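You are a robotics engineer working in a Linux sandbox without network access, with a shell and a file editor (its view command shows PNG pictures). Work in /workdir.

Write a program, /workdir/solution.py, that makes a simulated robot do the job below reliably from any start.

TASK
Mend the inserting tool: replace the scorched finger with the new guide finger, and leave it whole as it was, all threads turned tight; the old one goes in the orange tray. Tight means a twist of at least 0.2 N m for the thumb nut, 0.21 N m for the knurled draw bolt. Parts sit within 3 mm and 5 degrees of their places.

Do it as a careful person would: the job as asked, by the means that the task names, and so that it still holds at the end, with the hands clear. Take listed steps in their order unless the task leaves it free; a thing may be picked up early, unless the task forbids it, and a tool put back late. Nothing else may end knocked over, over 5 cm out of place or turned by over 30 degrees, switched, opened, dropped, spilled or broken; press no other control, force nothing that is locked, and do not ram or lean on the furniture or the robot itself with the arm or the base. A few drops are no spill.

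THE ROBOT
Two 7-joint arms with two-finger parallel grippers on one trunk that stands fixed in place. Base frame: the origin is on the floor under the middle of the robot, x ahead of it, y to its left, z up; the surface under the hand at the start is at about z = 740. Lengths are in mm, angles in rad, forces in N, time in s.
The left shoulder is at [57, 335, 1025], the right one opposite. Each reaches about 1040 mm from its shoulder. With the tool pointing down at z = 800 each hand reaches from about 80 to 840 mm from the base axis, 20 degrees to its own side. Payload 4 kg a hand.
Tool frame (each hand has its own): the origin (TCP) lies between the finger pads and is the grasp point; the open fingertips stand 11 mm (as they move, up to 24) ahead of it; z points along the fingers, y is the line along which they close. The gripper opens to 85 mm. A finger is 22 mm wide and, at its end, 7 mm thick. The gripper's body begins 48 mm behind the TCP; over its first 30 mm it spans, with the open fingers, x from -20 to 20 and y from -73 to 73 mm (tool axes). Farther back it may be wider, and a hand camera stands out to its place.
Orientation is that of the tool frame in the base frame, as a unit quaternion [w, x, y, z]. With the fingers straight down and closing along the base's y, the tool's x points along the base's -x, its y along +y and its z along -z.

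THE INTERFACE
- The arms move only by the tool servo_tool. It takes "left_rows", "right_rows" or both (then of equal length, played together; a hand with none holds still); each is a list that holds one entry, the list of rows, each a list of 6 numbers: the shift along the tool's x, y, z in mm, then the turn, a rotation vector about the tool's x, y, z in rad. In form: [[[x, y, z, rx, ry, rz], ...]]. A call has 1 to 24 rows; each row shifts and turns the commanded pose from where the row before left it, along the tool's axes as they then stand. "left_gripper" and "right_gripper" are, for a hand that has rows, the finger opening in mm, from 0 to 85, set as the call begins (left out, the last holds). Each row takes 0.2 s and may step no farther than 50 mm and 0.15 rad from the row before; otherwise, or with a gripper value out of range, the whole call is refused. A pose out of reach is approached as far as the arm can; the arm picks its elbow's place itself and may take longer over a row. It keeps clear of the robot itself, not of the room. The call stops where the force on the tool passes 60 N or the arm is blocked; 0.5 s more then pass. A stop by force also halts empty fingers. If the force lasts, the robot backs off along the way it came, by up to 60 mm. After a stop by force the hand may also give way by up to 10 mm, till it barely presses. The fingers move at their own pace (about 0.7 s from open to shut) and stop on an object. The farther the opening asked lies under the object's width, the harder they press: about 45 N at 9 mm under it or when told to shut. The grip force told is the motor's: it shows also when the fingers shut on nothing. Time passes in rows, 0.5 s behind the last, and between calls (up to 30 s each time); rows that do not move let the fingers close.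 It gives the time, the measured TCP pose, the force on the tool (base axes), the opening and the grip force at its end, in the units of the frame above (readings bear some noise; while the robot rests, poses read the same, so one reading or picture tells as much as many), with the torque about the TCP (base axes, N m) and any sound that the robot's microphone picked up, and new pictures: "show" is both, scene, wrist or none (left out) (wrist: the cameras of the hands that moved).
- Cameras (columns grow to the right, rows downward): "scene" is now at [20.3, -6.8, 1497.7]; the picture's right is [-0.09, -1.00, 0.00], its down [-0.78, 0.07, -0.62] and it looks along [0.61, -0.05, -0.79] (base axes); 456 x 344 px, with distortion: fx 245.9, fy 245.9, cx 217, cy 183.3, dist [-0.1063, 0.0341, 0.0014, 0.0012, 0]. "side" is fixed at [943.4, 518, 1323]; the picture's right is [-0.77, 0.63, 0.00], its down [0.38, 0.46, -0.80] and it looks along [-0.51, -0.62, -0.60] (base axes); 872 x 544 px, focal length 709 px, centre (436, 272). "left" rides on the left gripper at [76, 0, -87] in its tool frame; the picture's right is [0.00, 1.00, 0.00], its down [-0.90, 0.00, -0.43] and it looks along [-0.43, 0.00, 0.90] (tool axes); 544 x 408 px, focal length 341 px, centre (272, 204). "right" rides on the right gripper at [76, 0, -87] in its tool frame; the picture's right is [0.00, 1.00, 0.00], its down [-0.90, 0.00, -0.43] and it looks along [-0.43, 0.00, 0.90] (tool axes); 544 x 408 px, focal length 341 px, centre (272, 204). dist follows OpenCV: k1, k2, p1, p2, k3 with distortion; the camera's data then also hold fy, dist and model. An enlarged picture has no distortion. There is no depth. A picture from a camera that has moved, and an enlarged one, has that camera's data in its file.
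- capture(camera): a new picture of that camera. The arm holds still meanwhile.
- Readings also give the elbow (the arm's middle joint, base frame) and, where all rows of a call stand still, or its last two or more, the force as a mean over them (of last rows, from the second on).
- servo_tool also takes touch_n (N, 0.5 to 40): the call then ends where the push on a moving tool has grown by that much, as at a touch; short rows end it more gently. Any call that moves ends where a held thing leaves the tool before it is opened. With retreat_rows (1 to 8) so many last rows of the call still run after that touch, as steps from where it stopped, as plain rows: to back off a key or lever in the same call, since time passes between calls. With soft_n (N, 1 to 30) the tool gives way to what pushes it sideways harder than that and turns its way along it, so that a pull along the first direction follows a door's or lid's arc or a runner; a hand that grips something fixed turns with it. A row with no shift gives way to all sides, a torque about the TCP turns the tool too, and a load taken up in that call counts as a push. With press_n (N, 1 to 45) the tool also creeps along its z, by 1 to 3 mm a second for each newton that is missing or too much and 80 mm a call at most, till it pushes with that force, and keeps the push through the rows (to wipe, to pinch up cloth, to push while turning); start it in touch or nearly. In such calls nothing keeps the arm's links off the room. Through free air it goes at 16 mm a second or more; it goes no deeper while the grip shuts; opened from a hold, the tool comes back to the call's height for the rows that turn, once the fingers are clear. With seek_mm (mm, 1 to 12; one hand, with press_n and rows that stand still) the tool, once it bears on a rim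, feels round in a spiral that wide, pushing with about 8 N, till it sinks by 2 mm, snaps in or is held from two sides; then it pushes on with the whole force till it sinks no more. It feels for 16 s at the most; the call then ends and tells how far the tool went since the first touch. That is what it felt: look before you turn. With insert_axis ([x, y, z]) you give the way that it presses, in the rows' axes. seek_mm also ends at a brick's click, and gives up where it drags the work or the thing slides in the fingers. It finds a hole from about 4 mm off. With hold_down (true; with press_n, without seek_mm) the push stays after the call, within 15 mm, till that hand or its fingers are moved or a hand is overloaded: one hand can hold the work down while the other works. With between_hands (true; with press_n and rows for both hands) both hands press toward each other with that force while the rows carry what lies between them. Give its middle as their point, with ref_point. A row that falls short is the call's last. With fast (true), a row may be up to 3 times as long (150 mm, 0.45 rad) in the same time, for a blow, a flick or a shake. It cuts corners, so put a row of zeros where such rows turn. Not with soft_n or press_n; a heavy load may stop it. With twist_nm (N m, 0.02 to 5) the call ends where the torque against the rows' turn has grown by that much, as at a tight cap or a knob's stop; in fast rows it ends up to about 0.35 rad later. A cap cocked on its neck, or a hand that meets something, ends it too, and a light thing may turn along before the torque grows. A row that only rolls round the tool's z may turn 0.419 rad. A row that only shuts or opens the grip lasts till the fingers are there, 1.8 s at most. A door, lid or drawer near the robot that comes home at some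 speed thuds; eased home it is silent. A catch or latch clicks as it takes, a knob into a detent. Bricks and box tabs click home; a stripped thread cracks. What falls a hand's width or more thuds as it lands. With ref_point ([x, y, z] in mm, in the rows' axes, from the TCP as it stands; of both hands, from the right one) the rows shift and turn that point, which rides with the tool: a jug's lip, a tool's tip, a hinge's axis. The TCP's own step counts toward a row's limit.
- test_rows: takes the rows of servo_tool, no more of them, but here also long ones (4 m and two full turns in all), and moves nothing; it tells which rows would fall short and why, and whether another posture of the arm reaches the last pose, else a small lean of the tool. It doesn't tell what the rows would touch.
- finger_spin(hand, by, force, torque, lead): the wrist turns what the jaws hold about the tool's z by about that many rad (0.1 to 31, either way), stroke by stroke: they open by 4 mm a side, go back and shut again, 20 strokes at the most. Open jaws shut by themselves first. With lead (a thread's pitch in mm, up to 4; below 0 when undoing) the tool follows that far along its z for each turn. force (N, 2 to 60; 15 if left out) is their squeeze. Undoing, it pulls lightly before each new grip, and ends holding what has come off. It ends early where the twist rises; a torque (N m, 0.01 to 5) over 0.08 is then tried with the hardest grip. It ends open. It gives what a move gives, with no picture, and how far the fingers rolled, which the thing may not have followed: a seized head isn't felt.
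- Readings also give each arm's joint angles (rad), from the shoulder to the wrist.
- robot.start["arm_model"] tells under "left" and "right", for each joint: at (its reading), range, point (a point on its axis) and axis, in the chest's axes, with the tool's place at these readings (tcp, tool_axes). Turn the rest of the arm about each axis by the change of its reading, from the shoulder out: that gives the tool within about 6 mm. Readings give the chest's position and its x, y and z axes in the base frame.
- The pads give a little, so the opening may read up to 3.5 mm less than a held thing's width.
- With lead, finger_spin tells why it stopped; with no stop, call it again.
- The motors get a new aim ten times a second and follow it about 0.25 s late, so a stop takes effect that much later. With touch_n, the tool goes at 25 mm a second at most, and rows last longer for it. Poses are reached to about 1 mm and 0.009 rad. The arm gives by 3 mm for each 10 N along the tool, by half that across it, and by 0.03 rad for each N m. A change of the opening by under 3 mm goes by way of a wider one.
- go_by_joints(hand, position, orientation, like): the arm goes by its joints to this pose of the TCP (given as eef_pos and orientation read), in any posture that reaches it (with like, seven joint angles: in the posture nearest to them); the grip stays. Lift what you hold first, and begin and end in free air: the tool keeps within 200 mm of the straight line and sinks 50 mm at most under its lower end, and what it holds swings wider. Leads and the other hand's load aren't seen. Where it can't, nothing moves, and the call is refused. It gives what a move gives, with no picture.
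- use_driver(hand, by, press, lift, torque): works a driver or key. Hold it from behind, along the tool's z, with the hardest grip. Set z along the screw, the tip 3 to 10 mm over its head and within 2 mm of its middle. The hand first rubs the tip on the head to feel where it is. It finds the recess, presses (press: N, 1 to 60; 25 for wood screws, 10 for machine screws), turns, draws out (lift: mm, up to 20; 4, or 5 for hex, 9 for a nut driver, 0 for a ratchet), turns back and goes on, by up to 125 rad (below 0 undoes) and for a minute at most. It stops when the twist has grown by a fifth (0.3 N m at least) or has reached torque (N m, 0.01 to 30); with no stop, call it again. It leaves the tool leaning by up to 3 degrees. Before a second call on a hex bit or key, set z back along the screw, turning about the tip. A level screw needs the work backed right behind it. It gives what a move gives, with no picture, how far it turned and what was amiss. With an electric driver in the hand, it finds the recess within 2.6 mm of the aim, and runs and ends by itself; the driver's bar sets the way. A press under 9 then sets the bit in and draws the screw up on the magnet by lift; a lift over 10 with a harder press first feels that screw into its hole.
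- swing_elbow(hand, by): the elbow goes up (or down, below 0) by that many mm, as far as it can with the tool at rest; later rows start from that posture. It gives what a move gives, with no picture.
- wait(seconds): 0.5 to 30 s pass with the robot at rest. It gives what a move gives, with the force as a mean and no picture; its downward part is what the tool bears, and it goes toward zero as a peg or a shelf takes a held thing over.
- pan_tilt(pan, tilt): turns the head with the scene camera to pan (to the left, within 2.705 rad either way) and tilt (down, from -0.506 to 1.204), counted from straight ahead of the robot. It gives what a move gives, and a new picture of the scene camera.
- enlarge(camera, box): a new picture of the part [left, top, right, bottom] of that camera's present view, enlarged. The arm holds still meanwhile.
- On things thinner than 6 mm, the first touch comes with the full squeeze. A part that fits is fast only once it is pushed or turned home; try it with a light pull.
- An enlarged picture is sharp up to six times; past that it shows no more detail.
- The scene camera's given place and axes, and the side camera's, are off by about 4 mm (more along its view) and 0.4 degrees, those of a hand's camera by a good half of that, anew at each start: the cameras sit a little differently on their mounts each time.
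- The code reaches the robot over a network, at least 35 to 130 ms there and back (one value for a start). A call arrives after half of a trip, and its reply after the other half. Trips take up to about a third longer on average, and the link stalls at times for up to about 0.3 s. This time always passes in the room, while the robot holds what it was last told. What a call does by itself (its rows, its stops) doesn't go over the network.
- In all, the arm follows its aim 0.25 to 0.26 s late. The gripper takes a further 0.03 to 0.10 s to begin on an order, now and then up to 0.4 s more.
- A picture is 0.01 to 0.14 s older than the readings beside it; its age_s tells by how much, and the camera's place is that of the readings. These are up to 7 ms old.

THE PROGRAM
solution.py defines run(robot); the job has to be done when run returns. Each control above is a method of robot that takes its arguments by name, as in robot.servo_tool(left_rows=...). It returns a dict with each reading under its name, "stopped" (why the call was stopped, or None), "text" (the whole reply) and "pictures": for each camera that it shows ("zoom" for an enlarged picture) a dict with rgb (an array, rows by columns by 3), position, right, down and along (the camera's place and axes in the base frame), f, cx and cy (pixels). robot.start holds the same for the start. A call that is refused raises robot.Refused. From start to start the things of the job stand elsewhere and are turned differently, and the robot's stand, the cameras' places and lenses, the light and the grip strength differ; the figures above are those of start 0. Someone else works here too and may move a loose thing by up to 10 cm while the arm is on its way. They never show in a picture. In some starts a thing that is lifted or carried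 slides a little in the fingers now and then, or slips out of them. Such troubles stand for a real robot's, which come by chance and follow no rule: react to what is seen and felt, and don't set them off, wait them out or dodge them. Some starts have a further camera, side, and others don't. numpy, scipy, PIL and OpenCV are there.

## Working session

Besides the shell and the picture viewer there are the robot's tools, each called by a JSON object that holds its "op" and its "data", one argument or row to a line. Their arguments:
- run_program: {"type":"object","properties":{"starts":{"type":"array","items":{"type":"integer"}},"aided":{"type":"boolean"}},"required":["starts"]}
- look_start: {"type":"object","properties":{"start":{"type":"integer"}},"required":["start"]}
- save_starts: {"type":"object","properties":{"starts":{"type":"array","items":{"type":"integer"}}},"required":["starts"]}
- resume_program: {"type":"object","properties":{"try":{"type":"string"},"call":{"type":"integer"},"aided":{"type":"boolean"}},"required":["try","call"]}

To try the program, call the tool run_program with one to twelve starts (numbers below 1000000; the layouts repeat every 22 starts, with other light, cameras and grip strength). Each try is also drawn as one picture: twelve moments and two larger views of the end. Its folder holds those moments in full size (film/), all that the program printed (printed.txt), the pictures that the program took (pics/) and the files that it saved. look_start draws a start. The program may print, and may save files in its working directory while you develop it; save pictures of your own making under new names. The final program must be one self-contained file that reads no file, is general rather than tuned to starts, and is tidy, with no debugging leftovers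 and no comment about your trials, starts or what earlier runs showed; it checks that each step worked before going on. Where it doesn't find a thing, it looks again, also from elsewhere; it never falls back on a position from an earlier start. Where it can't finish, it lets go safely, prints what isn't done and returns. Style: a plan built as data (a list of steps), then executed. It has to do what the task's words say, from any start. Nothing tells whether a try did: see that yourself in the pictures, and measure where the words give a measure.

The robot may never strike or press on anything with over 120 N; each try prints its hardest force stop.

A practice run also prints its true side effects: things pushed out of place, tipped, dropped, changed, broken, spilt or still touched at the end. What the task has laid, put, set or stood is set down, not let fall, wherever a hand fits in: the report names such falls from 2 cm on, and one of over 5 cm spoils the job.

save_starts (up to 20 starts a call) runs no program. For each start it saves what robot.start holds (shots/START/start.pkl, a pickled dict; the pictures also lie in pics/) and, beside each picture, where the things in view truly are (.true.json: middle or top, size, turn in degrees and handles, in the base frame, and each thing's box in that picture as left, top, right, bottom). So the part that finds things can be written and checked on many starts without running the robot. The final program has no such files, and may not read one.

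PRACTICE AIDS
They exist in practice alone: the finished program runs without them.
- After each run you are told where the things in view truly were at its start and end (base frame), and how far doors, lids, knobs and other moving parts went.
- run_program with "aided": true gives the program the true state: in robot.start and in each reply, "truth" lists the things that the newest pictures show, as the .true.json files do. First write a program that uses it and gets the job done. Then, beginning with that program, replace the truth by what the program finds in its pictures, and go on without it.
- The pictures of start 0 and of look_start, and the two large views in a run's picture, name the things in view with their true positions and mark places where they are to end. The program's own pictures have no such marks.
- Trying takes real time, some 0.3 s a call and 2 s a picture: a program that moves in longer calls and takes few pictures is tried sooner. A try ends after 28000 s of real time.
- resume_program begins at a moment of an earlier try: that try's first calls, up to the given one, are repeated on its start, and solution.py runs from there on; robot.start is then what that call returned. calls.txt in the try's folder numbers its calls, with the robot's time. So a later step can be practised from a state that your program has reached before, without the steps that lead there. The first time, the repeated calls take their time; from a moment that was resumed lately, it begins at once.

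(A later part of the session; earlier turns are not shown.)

```bash
cd /workdir && cat src/c_see.py
```

```text
# ---------------------------------------------------------------- seeing

BENCH_GREY = np.array([0.43, 0.455, 0.5], np.float32)


def best_first(results):
    """Results that begin with their score, in falling order."""
    return sorted(results, key=lambda result: -result[0])


def within(x, low, high, soft):
    return np.clip(0.5 + np.minimum(x - low, high - x) / soft, 0, 1)


def doubled(directions):
    """Directions in a picture with their angles doubled, so that opposite ones agree."""
    x, y = np.moveaxis(directions, -1, 0)
    return np.stack([x * x - y * y, 2 * x * y], -1)


class View:
    """A picture with its camera. Colours are judged against the table's colour in it."""

    def __init__(self, picture, table=None):
        self.f = np.array([picture["f"], picture.get("fy", picture["f"])])
        self.centre = np.array([picture["cx"], picture["cy"]]) - 0.5
        rgb = np.asarray(picture["rgb"], np.float32) / 255
        if picture.get("dist") is not None:
            K = np.r_[np.c_[np.diag(self.f), self.centre], [UP]]
            rgb = cv2.undistort(rgb, K, np.array(picture["dist"], float))
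        self.rgb = cv2.GaussianBlur(rgb, (0, 0), 0.7)
        self.lab = cv2.cvtColor(self.rgb, cv2.COLOR_RGB2Lab)
        self.size = np.array(rgb.shape[1::-1])
        self.given = np.array(picture["position"]), np.c_[picture["right"], picture["down"], picture["along"]]
        self.origin, self.axes = self.given
        self.table, self.maps = self.commonest_grey() if table is None else table, {}
        self.hidden = np.zeros(rgb.shape[:2], np.uint8)

    def commonest_grey(self):
        colours = self.rgb[::4, ::4].reshape(-1, 3)
        r, g, b = np.log((colours + 0.01) / BENCH_GREY).T
        grey = (np.abs(r - b + 0.05) < 0.25) & (np.abs(g - (r + b) / 2) < 0.05) & (np.abs(g) < 0.5)
        return np.median(colours[grey], 0) if grey.any() else BENCH_GREY

    def remount(self, mount, shift=0.0):
        """Correct the given camera pose by a shift and a turn in the camera's own axes."""
        origin, axes = self.given
        self.origin, self.axes = origin + axes @ mount[:3] + shift, axes @ turn(mount[3:])

    def pixel(self, points):
        local = (np.asarray(points, float) - self.origin) @ self.axes
        return self.centre + self.f * local[..., :2] / np.maximum(local[..., 2:], 1.0)

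    def ground(self, pixel, z):
        ray = self.axes @ np.r_[(pixel - self.centre) / self.f, 1]
        return self.origin + ray * (z - self.origin[2]) / min(ray[2], -1e-3)

    def shows(self, pixels, hidden=None):
        """Which pixels lie in the picture and are not hidden."""
        seen = np.all((pixels >= 3) & (pixels <= self.size - 4), -1)
        columns, rows = pixels[seen].round().astype(int).T
        seen[seen] = (self.hidden if hidden is None else hidden)[rows, columns] == 0
        return seen

    @staticmethod
    def sample(image, pixels):
        return cv2.remap(image, pixels.astype(np.float32), None, cv2.INTER_LINEAR)

    @staticmethod
    def fill(image, pixels, value, margin=0):
        polygon = (np.clip(pixels, -2000, 2000) * 8).round().astype(np.int32)
        cv2.fillConvexPoly(image, polygon, value, shift=3)
        if margin:
            cv2.polylines(image, [polygon], True, value, 2 * margin, shift=3)

    def hulls(self, shape, p=np.zeros(3), Q=LEVEL):
        """Each piece with the points and the pixels of its outline, the lowest piece first."""
        for piece in sorted(shape, key=lambda piece: round((piece.points @ Q[2].round()).max(), 1)):
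            pixels = self.pixel(piece.points @ Q.T + p)
            order = cv2.convexHull(pixels.astype(np.float32), returnPoints=False)[:, 0]
            yield piece, piece.points[order], pixels[order]

    def mask(self, pieces, margin=0):
        covered = np.zeros_like(self.hidden)
        for _, _, pixels in self.hulls(pieces):
            self.fill(covered, pixels, 1, margin)
        return covered

    def likeness(self, colour):
        """For each pixel, how well it fits one of COLOURS, "table" or "warm", from 0 to 1."""
        if colour not in self.maps:
            rgb = self.rgb * (BENCH_GREY / self.table)
            r, g, b = np.moveaxis(np.log((cv2.blur(rgb, (3, 3)) + 0.01) / (BENCH_GREY + 0.01)), 2, 0)
            if colour == "warm":
                like = within(r - b, 0.38, 9, 0.1)
            elif colour == "table":
                like = (within(r - b, -0.25, 0.13, 0.06) * within(g - (r + b) / 2, -0.08, 0.05, 0.03)
                        * within(g, -0.55, 0.55, 0.2))
            else:
                h, s, v = np.moveaxis(cv2.cvtColor(rgb.astype(np.float32), cv2.COLOR_RGB2HSV), 2, 0)
                h0, h1, s0, s1, v0, v1 = COLOURS[colour]
                like = within((h + 90) % 360 - 90, h0, h1, 8) * within(s, s0, s1, 0.1) * within(v, v0, v1, 0.1)
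                table = self.likeness("table")
                if colour == "black":
                    darker = (v + 0.01) / (cv2.morphologyEx(v, cv2.MORPH_CLOSE, np.ones((41, 41))) + 0.01)
                    table = table * within(darker, 0.8, 9, 0.1)
                like = like * (1 - table)
            self.maps[colour] = like.astype(np.float32)
        return self.maps[colour]

    def plain(self, area):
        """The part of an area that has the area's commonest colour."""
        if not area.any():
            return area
        difference = (self.lab - np.median(self.lab[area], 0)) * [0.6, 1, 1]
        return area & (np.linalg.norm(difference, axis=2) < 7)

    def grain(self, known):
        """For each pixel that no known piece stands on, the doubled direction of a colour edge there."""
        slopes = np.stack([cv2.Sobel(self.lab, -1, *way, scale=1 / 8) for way in ((1, 0), (0, 1))], -1)
        grain = doubled(slopes).sum(2)
        grain[self.mask([piece for piece in known if piece.solid and not piece.floor], margin=2) + self.hidden > 0] = 0
        return cv2.GaussianBlur(grain / (np.linalg.norm(grain, axis=2, keepdims=True) + 4), (0, 0), 1)

    def stands_free(self, pieces, known):
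        """The share of the pieces' surroundings that is table or a known piece."""
        surroundings = self.mask(pieces, margin=7) > self.mask(pieces, margin=3)
        free = np.maximum(self.likeness("table"), self.mask(known, margin=2) | self.hidden)
        return free[surroundings].mean() if surroundings.any() else 0.0

    def match(self, kind, p, Q, slack, taken):
        """Slide the thing's coloured silhouette by up to slack pixels: the best score and position."""
        middle = p + Q @ kind.middle
        pixels = self.pixel(kind.points @ Q.T + p)
        step = max(1.0, np.ptp(pixels, axis=0).max() / 56)
        corner, slide = pixels.min(0) - 4 * step, int(np.ceil(slack / step))
        width, height = (np.ptp(pixels, axis=0) / step).astype(int) + 9
        names = [None, *sorted({piece.colour for piece in kind.shape} - {None})]
        labels = np.zeros((height, width), np.uint8)
        for piece, _, outline in self.hulls(kind.shape, p, Q):
            self.fill(labels, (outline - corner) / step, 1 + names.index(piece.colour))
        body = (labels > 0).astype(np.uint8)
        rim = cv2.dilate(body, np.ones((7, 7))) - cv2.dilate(body, np.ones((3, 3)))
        warp = np.c_[np.eye(2) * step, corner - slide * step]

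        def window(image, outside):
            return cv2.warpAffine(image, warp, (width + 2 * slide, height + 2 * slide),
                                  flags=cv2.INTER_LINEAR | cv2.WARP_INVERSE_MAP, borderValue=outside)

        def mean(image, area):
            return np.maximum(cv2.matchTemplate(image, np.float32(area / max(area.sum(), 1)), cv2.TM_CCORR), 0)

        unseen, others = window(self.hidden, 1) > 0, window(taken, 0) > 0
        too_broad = np.ones((int(3 * cv2.distanceTransform(body, cv2.DIST_L2, 3).max()) + 6,) * 2)
        likes = [cv2.morphologyEx(window(self.likeness(name), 0) * ~others, cv2.MORPH_TOPHAT, too_broad)
                 for name in names[1:]]
        score = 1
        for k, like in enumerate(likes):
            score = score * mean(np.where(unseen, np.float32(0.3), like), labels == k + 2) ** (1 / len(likes))
        apart = 0.7 * (1 - np.max(likes, 0)) + 0.3 * np.maximum(window(self.likeness("table"), 0), others)
        score = score * mean(np.where(unseen, 0.7, apart).astype(np.float32), rim)
        row, column = np.unravel_index(np.argmax(score), score.shape)
        found = self.ground(self.pixel(middle) + (np.array([column, row]) - slide) * step, middle[2])
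        return float(score[row, column]), p + found - middle

    def search(self, kind, attitudes, level, taken, likely=lambda spot: True):
        """Scores and poses, the best first, of the places where a thing may rest in one of the attitudes."""
        colours = {piece.colour for piece in kind.shape} - {None}
        seen = [self.likeness(colour) * (self.hidden + taken == 0) > 0.5 for colour in colours]
        scarce = min(seen, key=np.sum)
        tries, places = [], []
        for column, row in itertools.product(*(range(40, size, 80) for size in self.size)):
            spot = self.ground(np.array([column, row]), level)
            near = scarce[max(row - 70, 0):row + 70, max(column - 70, 0):column + 70]
            if near.sum() < 8 or norm(flat(spot)) > 1300:
                continue
            for Q in attitudes:
                score, p = self.match(kind, kind.resting(spot, Q), Q, 48, taken)
                if score > 0.15 and likely(p + Q @ kind.middle):
                    tries.append((score, p + Q @ kind.middle, p, Q))
        for _, middle, p, Q in best_first(tries):
            if len(places) < 6 and all(norm(middle - other) > 0.6 * np.ptp(kind.points) for other, _ in places):
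                places.append((middle, self.match_near(kind, p, Q, taken)))
        return best_first(found for _, found in places)

    def match_near(self, kind, p, Q, taken):
        """The best score and pose close to a given one."""
        middle, tries = p + Q @ kind.middle, []
        for angle in np.radians((0, -3, 3, -6, 6, -9, 9) if kind.fold or lying(Q) else (0,)):
            turned = about_z(angle) @ Q
            tries.append((*self.match(kind, middle - turned @ kind.middle, turned, 14, taken), turned))
        return best_first(tries)[0]

    def outline(self, shape, p, Q):
        """Points (in the shape's axes) along the visible outlines, with their outward normals."""
        points, normals, covered = [], [], self.hidden.copy()
        for piece, corners, pixels in reversed(list(self.hulls(shape, p, Q))):
            if piece.traced:
                sides = np.roll(pixels, -1, 0) - pixels
                lengths = np.linalg.norm(sides, axis=1) + 1e-9
                ends = np.cumsum(lengths)
                s = np.linspace(0, ends[-1], int(np.clip(ends[-1] / 3, 10, 140)), endpoint=False)
                k = np.searchsorted(ends, s, side="right")
                t = (1 - (ends[k] - s) / lengths[k])[:, None]
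                seen = self.shows(pixels[k] + t * sides[k], covered)
                points.append(((1 - t) * corners[k] + t * np.roll(corners, -1, 0)[k])[seen])
                normals.append((sides[k, ::-1] * [1, -1] / lengths[k, None])[seen])
            self.fill(covered, pixels, 1, margin=2 if piece.solid or piece.colour else 1)
        return np.concatenate(points), np.concatenate(normals)

    def edges(self, spots, normals, reach):
        """The strongest colour edge within reach along each normal: its offset and a weight."""
        steps = np.arange(-reach - 1.5, reach + 1.6, 0.5)
        across = normals[:, None, ::-1] * [1, -1]
        line = spots[:, None] + steps[:, None] * normals[:, None]
        colours = sum(self.sample(self.lab, line + k * across) for k in (-1, 0, 1)) * [0.2, 0.33, 0.33]
        slope = np.linalg.norm(colours[:, 4:] - colours[:, :-4], axis=2)
        steps, rows = steps[2:-2], np.arange(len(spots))
        k = 1 + np.argmax((slope * (1 - 0.4 * (steps / (reach + 0.5)) ** 2))[:, 1:-1], 1)
        a, b, c = slope[rows, k - 1], slope[rows, k], slope[rows, k + 1]
        peak = (b >= a) & (b >= c)
        shift = np.where(peak, 0.25 * (a - c) / np.minimum(a - 2 * b + c, -1e-6), 0)
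        return steps[k] + shift, peak * np.clip((b - 1.2) / 4, 0, 1)


def fit_edges(views, shape, pose_of, spread, reaches=(6, 4, 2.5, 2, 2)):
    """Adjust the values behind pose_of, from 0, until the shape's outlines lie on the pictures' edges.

    Spread tells how far off each value may be. Returns the values and the share of the outline
    that the pictures bear out."""
    spread = np.array(spread, float)
    values = np.zeros(len(spread))
    for reach in reaches:
        p, Q = pose_of(values)
        marks = []
        for view in views:
            points, normals = view.outline(shape, p, Q)
            if len(points) < 8:
                return values, 0.0
            spots = view.pixel(points @ Q.T + p)
            offset, weight = view.edges(spots, normals, reach)
            marks.append((view, points, normals, spots + normals * offset[:, None], weight))

        def misses(values):
            p, Q = pose_of(values)
            return np.concatenate([np.sum((view.pixel(points @ Q.T + p) - edge) * normals, 1)
                                   for view, points, normals, edge, _ in marks])

        weight = np.concatenate([mark[-1] for mark in marks])
        miss = misses(values)
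        slopes = np.array([(misses(values + 0.01 * step) - miss) / 0.01 for step in np.diag(spread)]).T
        step = np.zeros(len(values))
        for scale in np.geomspace(reach, reach / 4, 6):
            w = weight / (1 + ((miss + slopes @ step) / scale) ** 2) ** 2
            stiffness = slopes.T @ (w[:, None] * slopes) + np.eye(len(step))
            step = -np.linalg.solve(stiffness, slopes.T @ (w * miss) + values / spread)
        values = values + step * spread
    return values, float(np.mean(weight * (np.abs(misses(values)) < 0.6 * reaches[-1])))


def fit_pose(views, kind, p, Q, shift=(5, 5, 0.2), twist=(1e-3, 1e-3, 0.1)):
    """Refine a thing's pose about its middle: the share of its outline borne out, and the pose."""
    middle = p + Q @ kind.middle

    def pose_of(values):
        turned = turn(values[3:]) @ Q
        return middle + values[:3] - turned @ kind.middle, turned

    spins = kind.fold or lying(Q)
    values, support = fit_edges(views, kind.shape, pose_of, [*shift, *twist[:2], twist[2] if spins else 1e-6])
    return (support, *pose_of(values))


def sighting(view, kind, score, p, Q):
    """Refine a colour match by the edges: how sure it is, from 0 to 1, and the pose."""
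    if score < 0.3:
        return 0.0, p, Q
    starts = [p] + [p + 2.5 * heading(a) for a in around(4)]
    shift = (5, 5, 2 if kind is TRAY else 0.2)
    support, p, Q = best_first(fit_pose([view], kind, start, Q, shift) for start in starts)[0]
    return score * support, p, Q


def by_outline(views, known, kind, poses, reach, lifts):
    """Slide a thing's outline over the edges that are not of known pieces: scores and poses, the best first.

    From each pose the thing is shifted up to reach across the table and raised by each of the lifts."""
    steps = np.arange(-reach, reach + 1, 2.0)
    shifts = np.array(list(itertools.product(steps, steps, lifts)))
    grains, tries = [view.grain(known) for view in views], []
    for p, Q in poses:
        votes = [np.zeros((len(shifts), 1))]
        for view, grain in zip(views, grains):
            points, normals = (every[::2] for every in view.outline(kind.shape, p, Q))
            if len(points):
                pixels = view.pixel(points @ Q.T + p + shifts[:, None])
                votes.append(np.sum(view.sample(grain, pixels) * doubled(normals), 2))
        votes = np.concatenate(votes, 1)
        scores = votes.sum(1) / np.sqrt(votes.shape[1])
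        tries.append((scores.max(), p + shifts[scores.argmax()], Q))
    return best_first(tries)


def from_two_sides(views, known, kind, spot, lifts):
    """How a thing rests near a spot of the table, on a floor or propped up: how sure that is, and the pose."""
    def likeliest(attitudes, lifts):
        return by_outline(views, known, kind, [(kind.resting(spot, Q), Q) for Q in attitudes], 12, lifts)[:3]

    def evidence(fit):
        sureness, p, Q = fit
        return sureness * np.sqrt(sum(len(view.outline(kind.shape, p, Q)[0]) for view in views))

    fits = []
    for rest in kind.rests:
        for _, p, Q in likeliest(kind.attitudes(rest, 72), lifts):
            fits.append(fit_pose(views, kind, p, Q, (5, 5, 2 if kind is TRAY else 0.3)))
        for _, p, Q in likeliest(kind.propped(rest), (0, 4, 9)):
            support, p, Q = fit_pose(views, kind, p, Q, (3, 3, 3), (0.1, 0.1, 0.1))
            fits.append((support - 0.13, p, Q))
    support, p, Q = max(fits, key=evidence)
    free = np.mean([view.stands_free([piece.moved(p, Q) for piece in kind.shape], known) for view in views])
    return support * min(free + 0.1, 1), p, Q
```

```bash
cd /workdir && cat src/d_arm.py src/e_bench.py src/g_plan.py
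```

```text
# ---------------------------------------------------------------- one arm

class Arm:
    """Keeps track of an arm's commanded pose and moves it to poses in the base frame."""

    def __init__(self, robot, side):
        self.robot, self.side = robot, side
        model = robot.start["arm_model"][side]
        joints, axes = np.array(model["point"]), np.array(model["axis"])
        self.shoulder = np.array(robot.start["chest position"]) + at(joints[0], joints[1][2])
        self.upper, self.fore = norm(joints[3] - joints[1]), norm(joints[5] - joints[3])
        self.wrist = norm(np.array(model["tcp"]) - joints[5])
        self.roll_sign = np.sign(axes[6] @ np.array(model["tool_axes"][2]))
        self.outward = 1.0 if side == "left" else -1.0
        self.mount = self.table = None      # of the hand camera, once it is calibrated
        self.shift = np.zeros(3)            # makes this arm's readings agree with the other's
        self.held = self.hold = None        # the thing in the hand and the grip on it
        self.read(robot.start)
        self.resync()

    def read(self, reply):
        def get(name):
            return reply[f"{self.side}_{name}"]

        w, x, y, z = get("orientation")
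        self.p, self.R = np.array(get("eef_pos")) + self.shift, Rotation.from_quat([x, y, z, w]).as_matrix()
        self.force = np.array(reply.get(f"{self.side}_mean force", get("force")))
        self.twist = float(np.array(get("wrist_torque")) @ UP)
        self.opening, self.roll = get("opening"), self.roll_sign * get("joint angles")[6]
        self.stopped = reply.get("stopped") or ("out of reach" if "out of reach" in reply.get("text", "") else "")

    def resync(self):
        """Take the commanded pose from the measured one, less what the arm gives under load."""
        push = self.R.T @ self.force if norm(self.force) > 2 else np.zeros(3)
        self.aim_p, self.aim_R = self.p - self.R @ (push * [0.15, 0.15, 0.3]), self.R
        self.fixes = 1

    def posture(self, p, R):
        """Spare reach, wrist bend and wrist roll at a pose, with the elbow up and a little out."""
        reach = p - self.wrist * R[:, 2] - self.shoulder
        d = norm(reach)
        u = reach / d
        along = min((d * d + self.upper ** 2 - self.fore ** 2) / (2 * d), self.upper)
        up = unit(UP - u * u[2])
        elbow = 0.94 * up + 0.34 * self.outward * np.cross(up, u)
        x, y, z = R.T @ unit(reach - along * u - np.sqrt(self.upper ** 2 - along ** 2) * elbow)
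        return self.upper + self.fore - d, np.arccos(np.clip(z, -1, 1)), np.arctan2(-y, x)

    def strain(self, p, R):
        """How awkward a pose is: about 1 where it nears a limit of the arm, far more beyond."""
        spare, bend, roll = self.posture(p, R)
        across = -self.outward * bearing(p - self.wrist * R[:, 2] - self.shoulder)
        excess = np.array([(10 - spare) / 6, 3 - spare, (spare - 330) / 30, (across - 0.88) / 0.07, (bend - 1.9) / 0.1,
                           (0.4 - bend) / 0.12, (abs(roll - 0.25 * self.outward) - 2.3) / 0.2])
        return float(np.exp(np.minimum(excess, 30)).sum())

    def eased(self, p, R, spare=14):
        """R, leaned towards the shoulder as far as it takes to bring p within reach."""
        axis = np.cross(UP, unit(flat(self.shoulder - p)))
        for lean in np.arange(0, 1.2, 0.01):
            if self.posture(p, turn(axis * lean) @ R)[0] >= spare:
                return turn(axis * lean) @ R
        return R

    def rolled(self, p, R, roll):
        """R, turned about its own z so that the wrist has this roll."""
        return R @ about_z(roll - self.posture(p, R)[2])

    def path(self, p0, R0, p, R, speed):
        """Poses, a row apart, up to (p, R), rolling the way that keeps the wrist in range."""
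        lean = swing(R0[:, 2], R[:, 2])
        roll = turn_of((turn(lean) @ R0).T @ R)[2]

        def pose(t, roll):
            return p0 + t * (p - p0), turn(t * lean) @ R0 @ about_z(t * roll)

        def winding(roll):
            rolls = np.unwrap([self.posture(*pose(t, roll))[2] for t in np.linspace(0, 1, 13)])
            return abs(rolls[-1] + 2 * np.pi * round((self.roll - rolls[0]) / (2 * np.pi)))

        if abs(roll) > 0.3:
            roll = min((roll, roll - np.sign(roll) * 2 * np.pi), key=winding)
        n = int(np.ceil(max(norm(p - p0) / (0.2 * speed), np.hypot(norm(lean), roll) / 0.135, 1)))
        return [pose(i / n, roll) for i in range(1, n + 1)]

    def servo(self, poses, opening=None, **options):
        """Play poses; returns True if the call was stopped or fell short before their end."""
        if opening is not None:
            options[f"{self.side}_gripper"] = float(opening)
        for i in range(0, len(poses), 24):
            part = [(self.aim_p, self.aim_R)] + poses[i:i + 24]
            rows = [[float(v) for v in (*R0.T @ (p - p0), *turn_of(R0.T @ R))]
                    for (p0, R0), (p, R) in zip(part, part[1:])]
            self.read(self.robot.servo_tool(**{f"{self.side}_rows": [rows]}, **options))
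            self.aim_p, self.aim_R = part[-1]
            if self.stopped:
                self.resync()
            elif norm(self.force) < 2.5:
                self.fixes = min(self.fixes + 1, 5)
                self.aim_p = self.aim_p + (self.p - self.aim_p) / self.fixes
                self.aim_R = turn(turn_of(self.R @ self.aim_R.T) / self.fixes) @ self.aim_R
            self.follow_load()
            if self.stopped:
                return True
        return False

    def follow_load(self):
        if self.held:
            thing = self.held
            thing.p, thing.Q = self.hold.part(self.p, self.R)
            if "left the tool" in self.stopped or self.opening < max(self.hold.width - 6, 1):
                thing.place, self.held = "lost", None
                raise Slipped(f"the {thing.name} slipped out of the hand")

    def move(self, p, R=None, speed=200, opening=None, rest=0, **options):
        R = self.aim_R if R is None else R
        return self.servo(self.path(self.aim_p, self.aim_R, p, R, speed) + [(p, R)] * rest, opening, **options)

    def go(self, p, R=None, **options):
        """A move through free air that has to arrive."""
        if self.move(p, R, **options) and norm(self.p - p) > 3:
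            raise Trouble(f"the {self.side} hand did not get to {np.round(p)}: {self.stopped}")

    def unwind(self):
        """From high over the table, go by the joints to the arm's plainest posture."""
        self.read(self.robot.go_by_joints(hand=self.side, position=at(self.shoulder + [440, 0, 0], 1090).tolist(),
                                          orientation=[0, 1, 0, 0], like=[0, 0.5, -0.3, 1.3, 0.2, 1.4, 0]))
        self.resync()
        self.follow_load()

    def settle(self, p, R, within=0.6):
        """Trim what is left of the hand's error across the table."""
        for _ in range(2):
            error = flat(self.p - p)
            if np.abs(error).max() < within:
                break
            self.aim_p = at(p, self.aim_p[2]) + 0.75 * error
            self.go(p, R, rest=1)

    def rolling(self, angle, p):
        """Poses at p that turn the hand clockwise, as seen from the wrist."""
        n = int(np.ceil(abs(angle) / 0.41))
        return [(p, self.aim_R @ about_z(angle * i / n)) for i in range(1, n + 1)]

    def roll_to(self, R, sense):
        """The roll, in this sense, that brings the hand round to R."""
        return sense * ((sense * turn_of(self.aim_R.T @ R)[2] + 0.5) % (2 * np.pi) - 0.5)

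    def roll_by(self, angle, sink=0.0, **options):
        """Sink a little and then roll; returns how far the hand went."""
        p, R = self.aim_p - sink * UP, self.aim_R
        if self.servo([(p, R)] * bool(sink) + self.rolling(angle, p), **options):
            return -self.roll_to(R, -np.sign(angle))
        return angle

    def fingers(self, opening):
        self.servo([(self.aim_p, self.aim_R)], opening)

    def look(self):
        """A picture from the hand camera, with the fingers and what they hold marked as hidden."""
        view = View(self.robot.capture(camera=self.side)["pictures"][self.side], self.table)
        view.remount(np.zeros(6) if self.mount is None else self.mount, self.shift)
        boxes = hand_boxes(self.opening)[:8] + [0, 0, 0, 1, 1, 1, 0]
        boxes[:, 3:6] += 0.7 * boxes[:, 6:]
        view.hidden = view.mask([Piece(block(2 * dx, 2 * dy, z - dz, z + dz, x, y)).moved(self.p, self.R)
                                 for x, y, z, dx, dy, dz, _ in boxes], margin=2)
        if self.held:
            view.hidden |= view.mask(self.held.pieces(), margin=12)
        return view

    def hold_on(self, thing, grip):
        """Note how the thing sits between the shut fingers, which have centred it."""
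        offset, axes = thing.Q.T @ (self.p - thing.p), thing.Q.T @ self.aim_R
        self.hold = replace(grip, offset=offset - axes[:, 1] * (offset @ axes[:, 1]), axes=axes)
        self.held, thing.place = thing, "hand"


# ---------------------------------------------------------------- the bench

class Bench:
    """What is known of the table: the things on it and where it has been seen bare."""

    CELL = 10.0

    def __init__(self, centre):
        steps = np.arange(-600, 601, self.CELL)
        self.centre = centre
        self.cells = at(centre, TABLE) + np.array([[(x, y, 0) for y in steps] for x in steps])
        self.bare = np.zeros(self.cells.shape[:2], bool)
        self.heights = np.zeros(self.bare.shape)    # of what stands on the table and is no part of the job
        self.things = {}
        self.unknown = np.zeros((0, 3))

    def add(self, thing):
        self.things[thing.name] = thing

    def others(self, thing=None):
        return [other for name, other in self.things.items()
                if other.place not in ("hand", "lost") and not (thing and thing.name == name)]

    def pieces(self, without=None):
        return [piece for thing in self.others(without) for piece in thing.pieces()]

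    def floor_heights(self, spot):
        """The heights over the table at which a part can lie near a spot."""
        near = [thing for thing in self.others() if norm(flat(thing.p - spot)) < 95]
        return [0.0] + [piece.points[:, 2].max() for thing in near for piece in thing.kind.shape if piece.floor]

    def obstacles(self, without=None):
        return np.concatenate([self.unknown] + [piece.filling @ thing.Q.T + thing.p for thing in self.others(without)
                                                for piece in thing.kind.shape if piece.solid])

    def index(self, points):
        found = np.round((points[..., :2] - self.cells[0, 0, :2]) / self.CELL).astype(int)
        return tuple(np.moveaxis(np.clip(found, 0, len(self.cells) - 1), -1, 0))

    def covered(self, without=None):
        covered = np.zeros(self.bare.shape, np.uint8)
        for piece in self.pieces(without):
            cv2.fillConvexPoly(covered, cv2.convexHull(np.int32(self.index(piece.points)[::-1]).T.copy()), 1)
        return covered > 0

    def taken(self, view, without=None):
        """The pixels that the known things account for. What lies on a floor differs from it in colour."""
        pieces = [piece for piece in self.pieces(without) if piece.solid]
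        taken = view.mask([piece for piece in pieces if not piece.floor], margin=2)
        for floor in (piece for piece in pieces if piece.floor):
            taken |= view.plain(view.mask([floor]) > (taken | view.hidden))
        return taken

    def note(self, view):
        """Mark the cells that the view shows as bare."""
        pixels = view.pixel(self.cells)
        seen = view.shows(pixels, view.hidden | view.mask(self.pieces(), margin=3))
        self.bare |= seen & (view.sample(cv2.erode(view.likeness("table"), np.ones((3, 3))), pixels) > 0.5)
        self.raise_unknown()

    def give_up(self, spot, radius):
        """Do not count on the table round this spot any more."""
        self.bare &= np.linalg.norm(self.cells - at(spot, TABLE), axis=2) > radius

    def count_along(self, marked, aim, distances):
        """For each cell, how many marked cells lie at these distances on its way to a point."""
        way = at(aim, TABLE) - self.cells
        way /= np.maximum(np.linalg.norm(way, axis=2, keepdims=True), 1)
        return np.sum([marked[self.index(self.cells + way * d)] for d in distances], 0)

    def raise_unknown(self):
        """Whatever stands beyond bare table, such as the leaflet, is taken to rise steeply away from the tool."""
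        unknown = ~ndimage.binary_closing(self.bare | ndimage.binary_dilation(self.covered(), iterations=2))
        unknown &= self.count_along(self.bare, np.zeros(3), range(20, 420, 20)) > 2
        depth = unknown * self.count_along(unknown, self.centre, range(0, 140, 10))
        self.heights = ndimage.grey_dilation(20 * depth, 5)
        contours = []
        for height in range(50, 290, 20):
            above = self.heights[::2, ::2] > height
            contours.append(self.cells[::2, ::2][above & ~ndimage.binary_erosion(above)] + height * UP)
        self.unknown = np.concatenate(contours)

    def table_test(self):
        """A test whether a spot lies over the known part of the table."""
        table = ndimage.binary_closing(self.bare | self.covered(), iterations=4)
        table = ndimage.binary_dilation(table, iterations=2)
        return lambda spot: table[self.index(spot)]

    def spots(self, thing, Q):
        """Spots where the thing, turned by Q, has bare table all round; the less, the more a spot costs."""
        outline = np.round((thing.kind.points - thing.kind.middle) @ Q[1::-1].T / self.CELL).astype(np.int32)
        under = cv2.fillConvexPoly(np.zeros((21, 21), np.uint8), cv2.convexHull(outline + 10), 1)
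        room = self.CELL * cv2.erode(ndimage.distance_transform_edt(self.bare & ~self.covered(thing)), under)
        room[1::2] = room[:, 1::2] = 0
        from_high = self.CELL * ndimage.distance_transform_edt(self.heights < 110)
        costs = 1.5 * np.exp((28 - room) / 18) + 1.5 * np.exp((100 - from_high) / 25)
        return costs[room > 27], self.cells[room > 27]


# ---------------------------------------------------------------- the plan

PLAN = [
    ("find_tool",), ("survey",),
    ("unscrew", "draw bolt"), ("bring", "draw bolt", "table"),
    ("bring", "guide cap", "table"),
    ("bring", "stripper", "table"),
    ("unscrew", "first nut"), ("bring", "first nut", "table"),
    ("unscrew", "second nut"), ("bring", "second nut", "table"),
    ("bring", "clamp ring", "table"),
    ("find_scorched",), ("bring", "scorched finger", "tray"), ("check_lies", "scorched finger", "tray"),
    ("bring", "new finger", "tool"),
    ("bring", "clamp ring", "tool"),
    ("bring", "second nut", "tool"), ("screw_on", "second nut"),
    ("bring", "first nut", "tool"), ("screw_on", "first nut"), ("check_tight", "second nut"),
    ("bring", "stripper", "tool"),
    ("bring", "guide cap", "tool"),
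    ("bring", "draw bolt", "tool"), ("screw_on", "draw bolt"),
    ("inspect",), ("withdraw",),
]


def in_words(step):
    skill, *names = step
    return f"{skill.replace('_', ' ')} {' to '.join('the ' + name for name in names)}".strip()


def run(robot):
    worker = Worker(robot)
    for index, (skill, *names) in enumerate(PLAN):
        try:
            getattr(worker, skill)(*names)
        except Exception as trouble:
            print(f"Stopped: {trouble}.")
            print(f"Not done: {'; '.join(map(in_words, PLAN[index:]))}.")
            worker.stand_down()
            return
    print("The tool is mended.")
```

```bash
cd /workdir && sed -n 1,370p src/f_job.py
```

```text
# ---------------------------------------------------------------- the worker

@dataclass
class Goal:
    """A pose in which a part may be left."""
    cost: float
    place: str
    p: np.ndarray
    Q: np.ndarray


@dataclass
class Move:
    """A way to bring a part to a goal."""
    arm: Arm
    grip: Grip
    goal: Goal


SEATED = ("tool", "holder")
FEELING_ROUND = [r * heading(a + r) for r, count in ((0, 1), (1.6, 6), (3.2, 10)) for a in around(count)]


class Worker:
    """The skills that the plan is made of. One arm works at a time while the other waits aside."""

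    HOVER = 35          # the hand stops this far over a grip before it goes in
    STROKE = 4.6        # how far the wrist turns a thread in one go
    ENOUGH = 0.31       # a twist (N m) that is safely over what counts as tight
    TRIES = 9           # how often a part is picked up or offered to its place before giving up

    def __init__(self, robot):
        self.robot = robot
        self.arms = [Arm(robot, side) for side in ("left", "right")]
        self.arm = self.bench = self.body = None
        self.turns = {}

    # ------------------------------------------------------------ moving about

    def travel(self, p, R, opening=None):
        """Go to a pose; where a joint comes to its end on the way, begin again from a plain posture."""
        arm = self.arm
        if self.cross(p, R, opening):
            return
        if arm.stopped == "out of reach":
            high = at(arm.p + 0.25 * (arm.shoulder - arm.p), 1070)
            arm.move(at(arm.p, 950), arm.eased(at(arm.p, 950), arm.R))
            arm.move(high, arm.eased(high, arm.R))
            if arm.p[2] > 1040:
                arm.unwind()
                if self.cross(p, R, opening):
                    return
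        raise Trouble(f"the {arm.side} hand did not get to {np.round(p)}: {arm.stopped}")

    def cross(self, p, R, opening):
        """Go to a pose, no higher than it takes to clear everything on the way. Returns whether it arrived."""
        arm, points = self.arm, self.bench.obstacles() if self.bench else np.zeros((0, 3))
        boxes = np.r_[hand_boxes(arm.opening), hand_boxes(opening or arm.opening)]
        speed = 120 if arm.held else 220
        p0, R0 = arm.aim_p, arm.aim_R

        def gap(p, R):
            load = clearance(arm.held.kind.boxes, *arm.hold.part(p, R), points) if arm.held else 20
            return min(clearance(boxes, p, R, points), load)

        routes = []
        for z in np.arange(min(p0[2], p[2]), 1080, 15).tolist() or [0]:
            start, end = at(p0, max(p0[2], z)), at(p, max(p[2], z))
            across = arm.path(start, R0, end, R, speed)
            least = min(gap(*pose) for pose in [(start, R0)] + across[:-1])
            routes.append((min(least, 8) - 0.02 * z, start, end, across))
            if least >= 8:
                break
        _, start, end, across = max(routes, key=lambda route: route[0])
        if start[2] > p0[2] + 1:
            arm.go(start, arm.eased(start, R0, 6), speed=speed)
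        poses = across + (arm.path(end, R, p, R, speed) if end[2] > p[2] else [])
        poses = [(q, arm.eased(q, S, 6)) for q, S in poses[:-1]] + [(p, R)] * 2
        rows, last = [], (arm.aim_p, arm.aim_R)
        for pose in poses:
            rows, last = rows + arm.path(*last, *pose, 240), pose
        return not arm.servo(rows, opening) or norm(arm.p - p) < 3 and norm(turn_of(arm.R.T @ R)) < 0.03

    def park(self, arm):
        self.arm = arm
        self.travel(np.array([250, 560 * arm.outward, 1100]), hand_axes(0.87 * arm.outward), 85)
        self.arm = None

    def use(self, arm):
        if arm is not self.arm:
            if self.arm:
                self.park(self.arm)
            self.arm = arm
            arm.unwind()
        if arm.mount is None and self.body:
            self.calibrate([self.look_at(self.body.p, 330, wide=True)])

    # ------------------------------------------------------------ looking

    def look_at(self, target, distance, wide=False, roll=None):
        """A picture from the hand camera. For a wide one the hand leans so that it looks straight down."""
        arm, points = self.arm, self.bench.obstacles()
        boxes, options = hand_boxes(85) + [0, 0, 0, 0, 0, 0, 10], []
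        for yaw, farther in itertools.product(around(18), (0, 60, 130)):
            sight = np.array([76, 0, -87]) + (distance + farther) * unit([-0.33 if wide else -0.27, 0, 0.95])
            R = hand_axes(yaw, -0.33 * wide)
            for _ in range(3):
                R = arm.eased(target - R @ sight, R, 18)
            p = target - R @ sight
            wanted = abs(arm.posture(p, R)[2] - (arm.roll if roll is None else roll))
            lean = np.arccos(-R[2, 2]) * (not wide)
            options.append((arm.strain(p, R) + crowding(boxes, p, R, points) + 2 * lean + farther / 8
                            + wanted * (0.15 if roll is None else 3), p, R))
        self.travel(*min(options, key=lambda option: option[0])[1:], None if arm.held else 85)
        return arm.look()

    def calibrate(self, views):
        """Find the hand camera's true seat, and the tool's place, from views all round the tool."""
        arm, body = self.arm, self.body
        shape = tool_with([name for name, thing in self.bench.things.items()
                           if name in ASSEMBLY and thing.place == "tool"]).shape
        views = views + [self.look_at(body.p + 25 * UP, 255, roll=roll) for roll in (0, -2.1, 2.1)]

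        def pose_of(values):
            for view in views:
                view.remount(values[4:])
            return body.p + values[:3], about_z(values[3]) @ body.Q

        values, support = fit_edges(views, shape, pose_of, [5, 5, 2, 0.05, 2, 2, 2, 0.005, 0.005, 0.005],
                                    reaches=(10, 8, 6, 4, 2.5, 2, 2))
        if support < 0.55:
            raise Trouble("the tool does not look as it should")
        p, Q = pose_of(values)
        samples = [(view, view.pixel(np.r_[disc(100, 0), disc(115, 0)] + p)) for view in views]
        arm.table = np.median(np.concatenate([view.sample(view.rgb, spots[None])[0, view.shows(spots)]
                                              for view, spots in samples]), 0)
        if all(other.mount is None for other in self.arms):
            self.place_tool(p, Q)
        else:
            arm.shift = body.p - p
            arm.p, arm.aim_p = arm.p + arm.shift, arm.aim_p + arm.shift
        arm.mount = values[4:]
        for view in views:
            view.table, view.maps = arm.table, {}
            view.remount(arm.mount, arm.shift)
            self.bench.note(view)

    def confirm_tool(self, tool, p, Q):
        """Look with the nearer hand where the head has seen the tool. Returns whether it is there."""
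        self.bench = Bench(p)
        self.place_tool(p, Q)
        self.arm = min(self.arms, key=lambda arm: norm(flat(p - arm.shoulder)))
        self.arm.unwind()
        view = self.look_at(p, 380, wide=True)
        for score, p, Q in view.search(tool, tool.attitudes(), TABLE, view.hidden * 0)[:1]:
            support, p, Q = fit_pose([view], tool, p, Q, (5, 5, 2))
            if score * support > 0.25:
                self.place_tool(p, Q)
                self.bench.note(view)
                self.calibrate([view])
                return True
        self.park(self.arm)
        return False

    def place_tool(self, p, Q):
        self.body = Thing("tool's body", BODY, p, Q)
        self.bench.add(self.body)
        for name, (kind, offset, angle) in ASSEMBLY.items():
            seat = p + Q @ offset, Q @ about_z(angle)
            self.bench.add(Thing(name, kind, *seat, seat, "tool"))

    def sightings(self, view, kind):
        """Where a wide view seems to show a thing of this kind: how sure that is, and the pose."""
        on_table = self.bench.table_test()

        def likely(spot):
            return norm(spot - self.body.p) < 450 if kind in (TRAY, HOLDER) else on_table(spot)

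        attitudes = [Q for rest in kind.rests for Q in kind.attitudes(rest)]
        places = view.search(kind, attitudes, self.body.p[2], self.bench.taken(view), likely)
        if kind.grips:      # on the flange a part may not show by its colour
            poses = [(kind.resting(self.body.p + 70 * heading(a), Q), Q) for a in around(12) for Q in attitudes]
            _, p, Q = by_outline([view], self.bench.pieces(), kind, poses, 22, [FLANGE])[0]
            places.insert(0, (0.5, p, Q))
        found = best_first(sighting(view, kind, *place) for place in places[:5])
        return [one for one in found if one[0] > (0.22 if kind in (TRAY, HOLDER) else 0.14)]

    def look_closely(self, thing, roll=None):
        breadth, _, height = np.ptp(thing.kind.points, axis=0)
        return self.look_at(thing.middle, 190 + 0.7 * breadth + 0.3 * height, roll=roll)

    def locate(self, thing):
        """Look closely at a loose thing; where it is not as it was left, search round about."""
        if thing.place == "table":
            view = self.look_closely(thing)
            match = view.match_near(thing.kind, thing.p, thing.Q, self.bench.taken(view, thing))
            sureness, p, Q = sighting(view, thing.kind, *match)
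            if sureness > 0.24:
                thing.p, thing.Q = p, Q
                return
            print(f"the {thing.name} is not as it was left; looking for it")
        thing.place, studied = "lost", []
        for i, view in enumerate(self.views_round(at(thing.middle, TABLE))):
            guesses = [replace(thing, p=p, Q=Q, place="table") for _, p, Q in self.sightings(view, thing.kind)]
            fresh = [guess for guess in guesses if all(norm(guess.middle - seen) > 12 for _, seen, _, _ in studied)]
            for guess in [None] + fresh[:2]:
                studied = best_first(studied + ([self.study(guess)] if guess else []))
                if studied and studied[0][0] > max(0.54 - 0.04 * i, 0.38):
                    return self.note_found(thing, *studied[0][2:])
        raise Trouble(f"the {thing.name} is nowhere to be seen")

    def views_round(self, spot):
        """Wide views, first of the spot and then of the table farther and farther from it."""
        rings = [r * heading(a + bearing(-spot)) for r, count in ((130, 3), (280, 6)) for a in around(count)]
        searches = [(spot, 280, None), (spot, 380, 1.5), (spot, 280, -1.5), *((spot + v, 380, None) for v in rings)]
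        for target, distance, roll in searches:
            if self.bench.table_test()(target) and norm(flat(target - self.arm.shoulder)) < 900:
                view = self.look_at(target, distance, wide=True, roll=roll)
                self.bench.note(view)
                yield view

    def study(self, guess):
        """Look at a sighted thing from two sides: how sure it is there, where it was sighted, and its pose."""
        roll = np.copysign(1.2, self.arm.roll)
        views = [self.look_closely(guess, roll), self.look_closely(guess, -roll)]
        spot = at(guess.middle, self.body.p[2])
        sureness, p, Q = from_two_sides(views, self.bench.pieces(), guess.kind, spot, self.bench.floor_heights(spot))
        return sureness, guess.middle, p, Q

    def note_found(self, thing, p, Q):
        kind, tray = thing.kind, self.bench.things["tray"]
        turned_over = kind.fold and not lying(Q) and Q[:, 0] @ thing.Q[:, 0] < 0
        thing.p, thing.Q, thing.place = p, Q @ about_z(np.pi * bool(turned_over)), "table"
        if thing is not tray and np.all(np.abs(tray.Q.T @ (thing.middle - tray.p)) < [60, 50, 22]):
            thing.place = "tray"
        elif np.linalg.norm((kind.points @ Q.T + p - self.body.p)[:, :2], axis=1).min() < 92:
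            thing.place = "flange"

    # ------------------------------------------------------------ planning a move

    def choose(self, thing, place):
        """The easiest move to the place or, if there is none, to a pose from which the part can be taken further."""
        stages = [lambda part, rest=rest: self.table_goals(part, rest) for rest in thing.kind.rests]
        if thing.kind is FINGER:
            stages.insert(0, lambda part: self.holder_goals())
        if place != "table":
            stages.insert(0, lambda part: self.seat_goals(part) if place == "tool" else self.tray_goals())
        dead_ends = []
        for k, stage in enumerate(stages):
            goals = stage(thing)
            while move := self.easiest(thing, goals):
                left = replace(thing, p=move.goal.p, Q=move.goal.Q, place=move.goal.place)
                if k == 0 or place == "table" or any(self.easiest(left, nearer(left)) for nearer in stages[:k]):
                    return move
                dead_ends.append(move)
                axis = 2 if lying(left.Q) else 0
                goals = [goal for goal in goals if norm(goal.Q[:, axis] - left.Q[:, axis]) > 0.1]
        if not dead_ends:
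            raise Trouble(f"neither hand can move the {thing.name}")
        return dead_ends[0]

    def easiest(self, thing, goals):
        points, best, bound = self.bench.obstacles(thing), None, 40
        goals = sorted(goals, key=lambda goal: goal.cost)

        def effort(arm, grip, pose):
            hand, R = grip.hand(pose.p, pose.Q)
            if R[2, 2] > -0.3 or abs(R[2, 1]) > 0.45:
                return np.inf
            rise = max(thing.kind.rise * (pose.place in SEATED), self.HOVER)
            return arm.strain(hand, R) + 0.5 * arm.strain(hand + UP * rise, R) + 100 * R[2, 1] ** 2

        def tightness(grip, pose):
            return crowding(hand_boxes(grip.opening), *grip.hand(pose.p, pose.Q), points)

        if thing.place == "hand":
            picks = [(0, self.arm, self.arm.hold)]
        else:
            picks = [(grip.cost + effort(arm, grip, thing) + 2.5 * (arm is not self.arm)
                      + 4 * sum(map(grip.resembles, thing.shunned)), arm, grip)
                     for arm in self.arms for grip in thing.kind.grips]
        for first, arm, grip in sorted(picks, key=lambda pick: pick[0]):
            if first < bound and thing.place != "hand":
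                first += tightness(grip, thing)
            for goal in goals:
                if first + goal.cost > bound - 0.3 or goal.place == "tool" and not grip.exact:
                    break
                for spin in (-grip.yaw, np.pi - grip.yaw) if lying(goal.Q) else (0,):
                    spun = replace(goal, Q=goal.Q @ about_z(spin))
                    total = first + goal.cost + effort(arm, grip, spun)
                    total += tightness(grip, spun) if total < bound else 0
                    if total < bound:
                        best, bound = Move(arm, grip, spun), total
        return best

    def table_goals(self, thing, rest):
        """Places on the table that are near, roomy and well within the arm's reach."""
        kind, goals = thing.kind, []
        for Q in turned_round(about_z(bearing(thing.Q[:, 0])) @ rest, 12 if kind.fold or lying(rest) else 8):
            costs, spots = self.bench.spots(thing, Q)
            reach = np.linalg.norm((spots - self.arm.shoulder)[:, :2], axis=1)
            costs += np.linalg.norm((spots - thing.p)[:, :2], axis=1) / 120 + 0.1 * norm(turn_of(Q @ thing.Q.T))
            costs += np.exp((reach - 720) / 12) + np.exp((330 - reach) / 30)
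            goals += [Goal(costs[k], "table", kind.resting(at(spots[k], self.body.p[2]), Q), Q)
                      for k in np.argsort(costs)[:16]]
        return goals

    def seat_goals(self, thing):
        p, Q = thing.seat
        if thing.kind is NUT:
            Q = self.thread_pose(thing, 0)[1] @ hand_axes(0).T
        return [Goal(0 if a == 0 or thing.kind.thread else 2.5, "tool", p + UP * thing.kind.thread, Q @ about_z(a))
                for a in around(thing.kind.fold or 12)]

    def holder_goals(self):
        holder = self.bench.things["holder"]
        return [Goal(0, "holder", holder.p + 4 * UP, holder.Q @ about_z(a)) for a in around(2)]

    def tray_goals(self):
        """The finger's foot comes down to one side of the tray's floor, so that it lies down across the middle."""
        floor = self.bench.things["tray"].p + 7 * UP
        return [Goal(cost, "tray", floor - 39 * unit(flat(Q[:, 2])), Q)
                for tilt, cost in ((70, 0), (62, 0.6), (52, 2), (40, 5), (85, 5)) for Q in turned_round(tipped(tilt), 16)]

    # ------------------------------------------------------------ handling parts

    def pick(self, thing, place):
        """Take a part with the hand and the grip that suit where it is to go."""
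        self.use(self.choose(thing, place).arm)
        if thing.place == "holder":
            self.locate(self.bench.things["holder"])
            goal = min(self.holder_goals(), key=lambda goal: norm(goal.Q - thing.Q))
            thing.p, thing.Q = goal.p, goal.Q
        elif thing.place == "table":
            self.locate(thing)
        move = self.choose(thing, place)
        self.use(move.arm)
        self.take(thing, move.grip)

    def take(self, thing, grip):
        """Grip a part and lift it free."""
        arm, place = self.arm, thing.place
        p, R = grip.hand(thing.p, thing.Q)
        self.travel(p + UP * self.HOVER, R, grip.opening)
        arm.settle(p + UP * self.HOVER, R)
        if not self.descend(p, R) or not self.closes_on(grip, p, R):
            self.give_way(thing, grip)
        arm.hold_on(thing, replace(grip, exact=grip.exact and place != "tool"))
        for limit in (8, 14):
            if not arm.move(p + UP * (thing.kind.rise if place in SEATED else 15), R, speed=25, touch_n=limit):
                return
        self.lower(p, R, 3)
        self.let_go(place)
        thing.shunned += (grip,)
        if thing.kind.thread and place == "tool":
            self.unscrew(thing.name)
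        raise Missed(f"the {thing.name} did not come free")

    def descend(self, p, R):
        """Go down round a part with open fingers. Returns whether nothing was in the way."""
        return not self.arm.move(p, R, speed=25, touch_n=5) or self.arm.aim_p[2] < p[2] + 3

    def closes_on(self, grip, p, R, squeeze=0.0, within=0.6):
        self.arm.settle(p, R, within)
        self.arm.fingers(squeeze)
        return -4.5 < self.arm.opening - grip.width < 3.5

    def give_way(self, thing, grip):
        """After a miss: a part in its seat gets a second try, any other is looked for."""
        self.arm.fingers(grip.opening)
```

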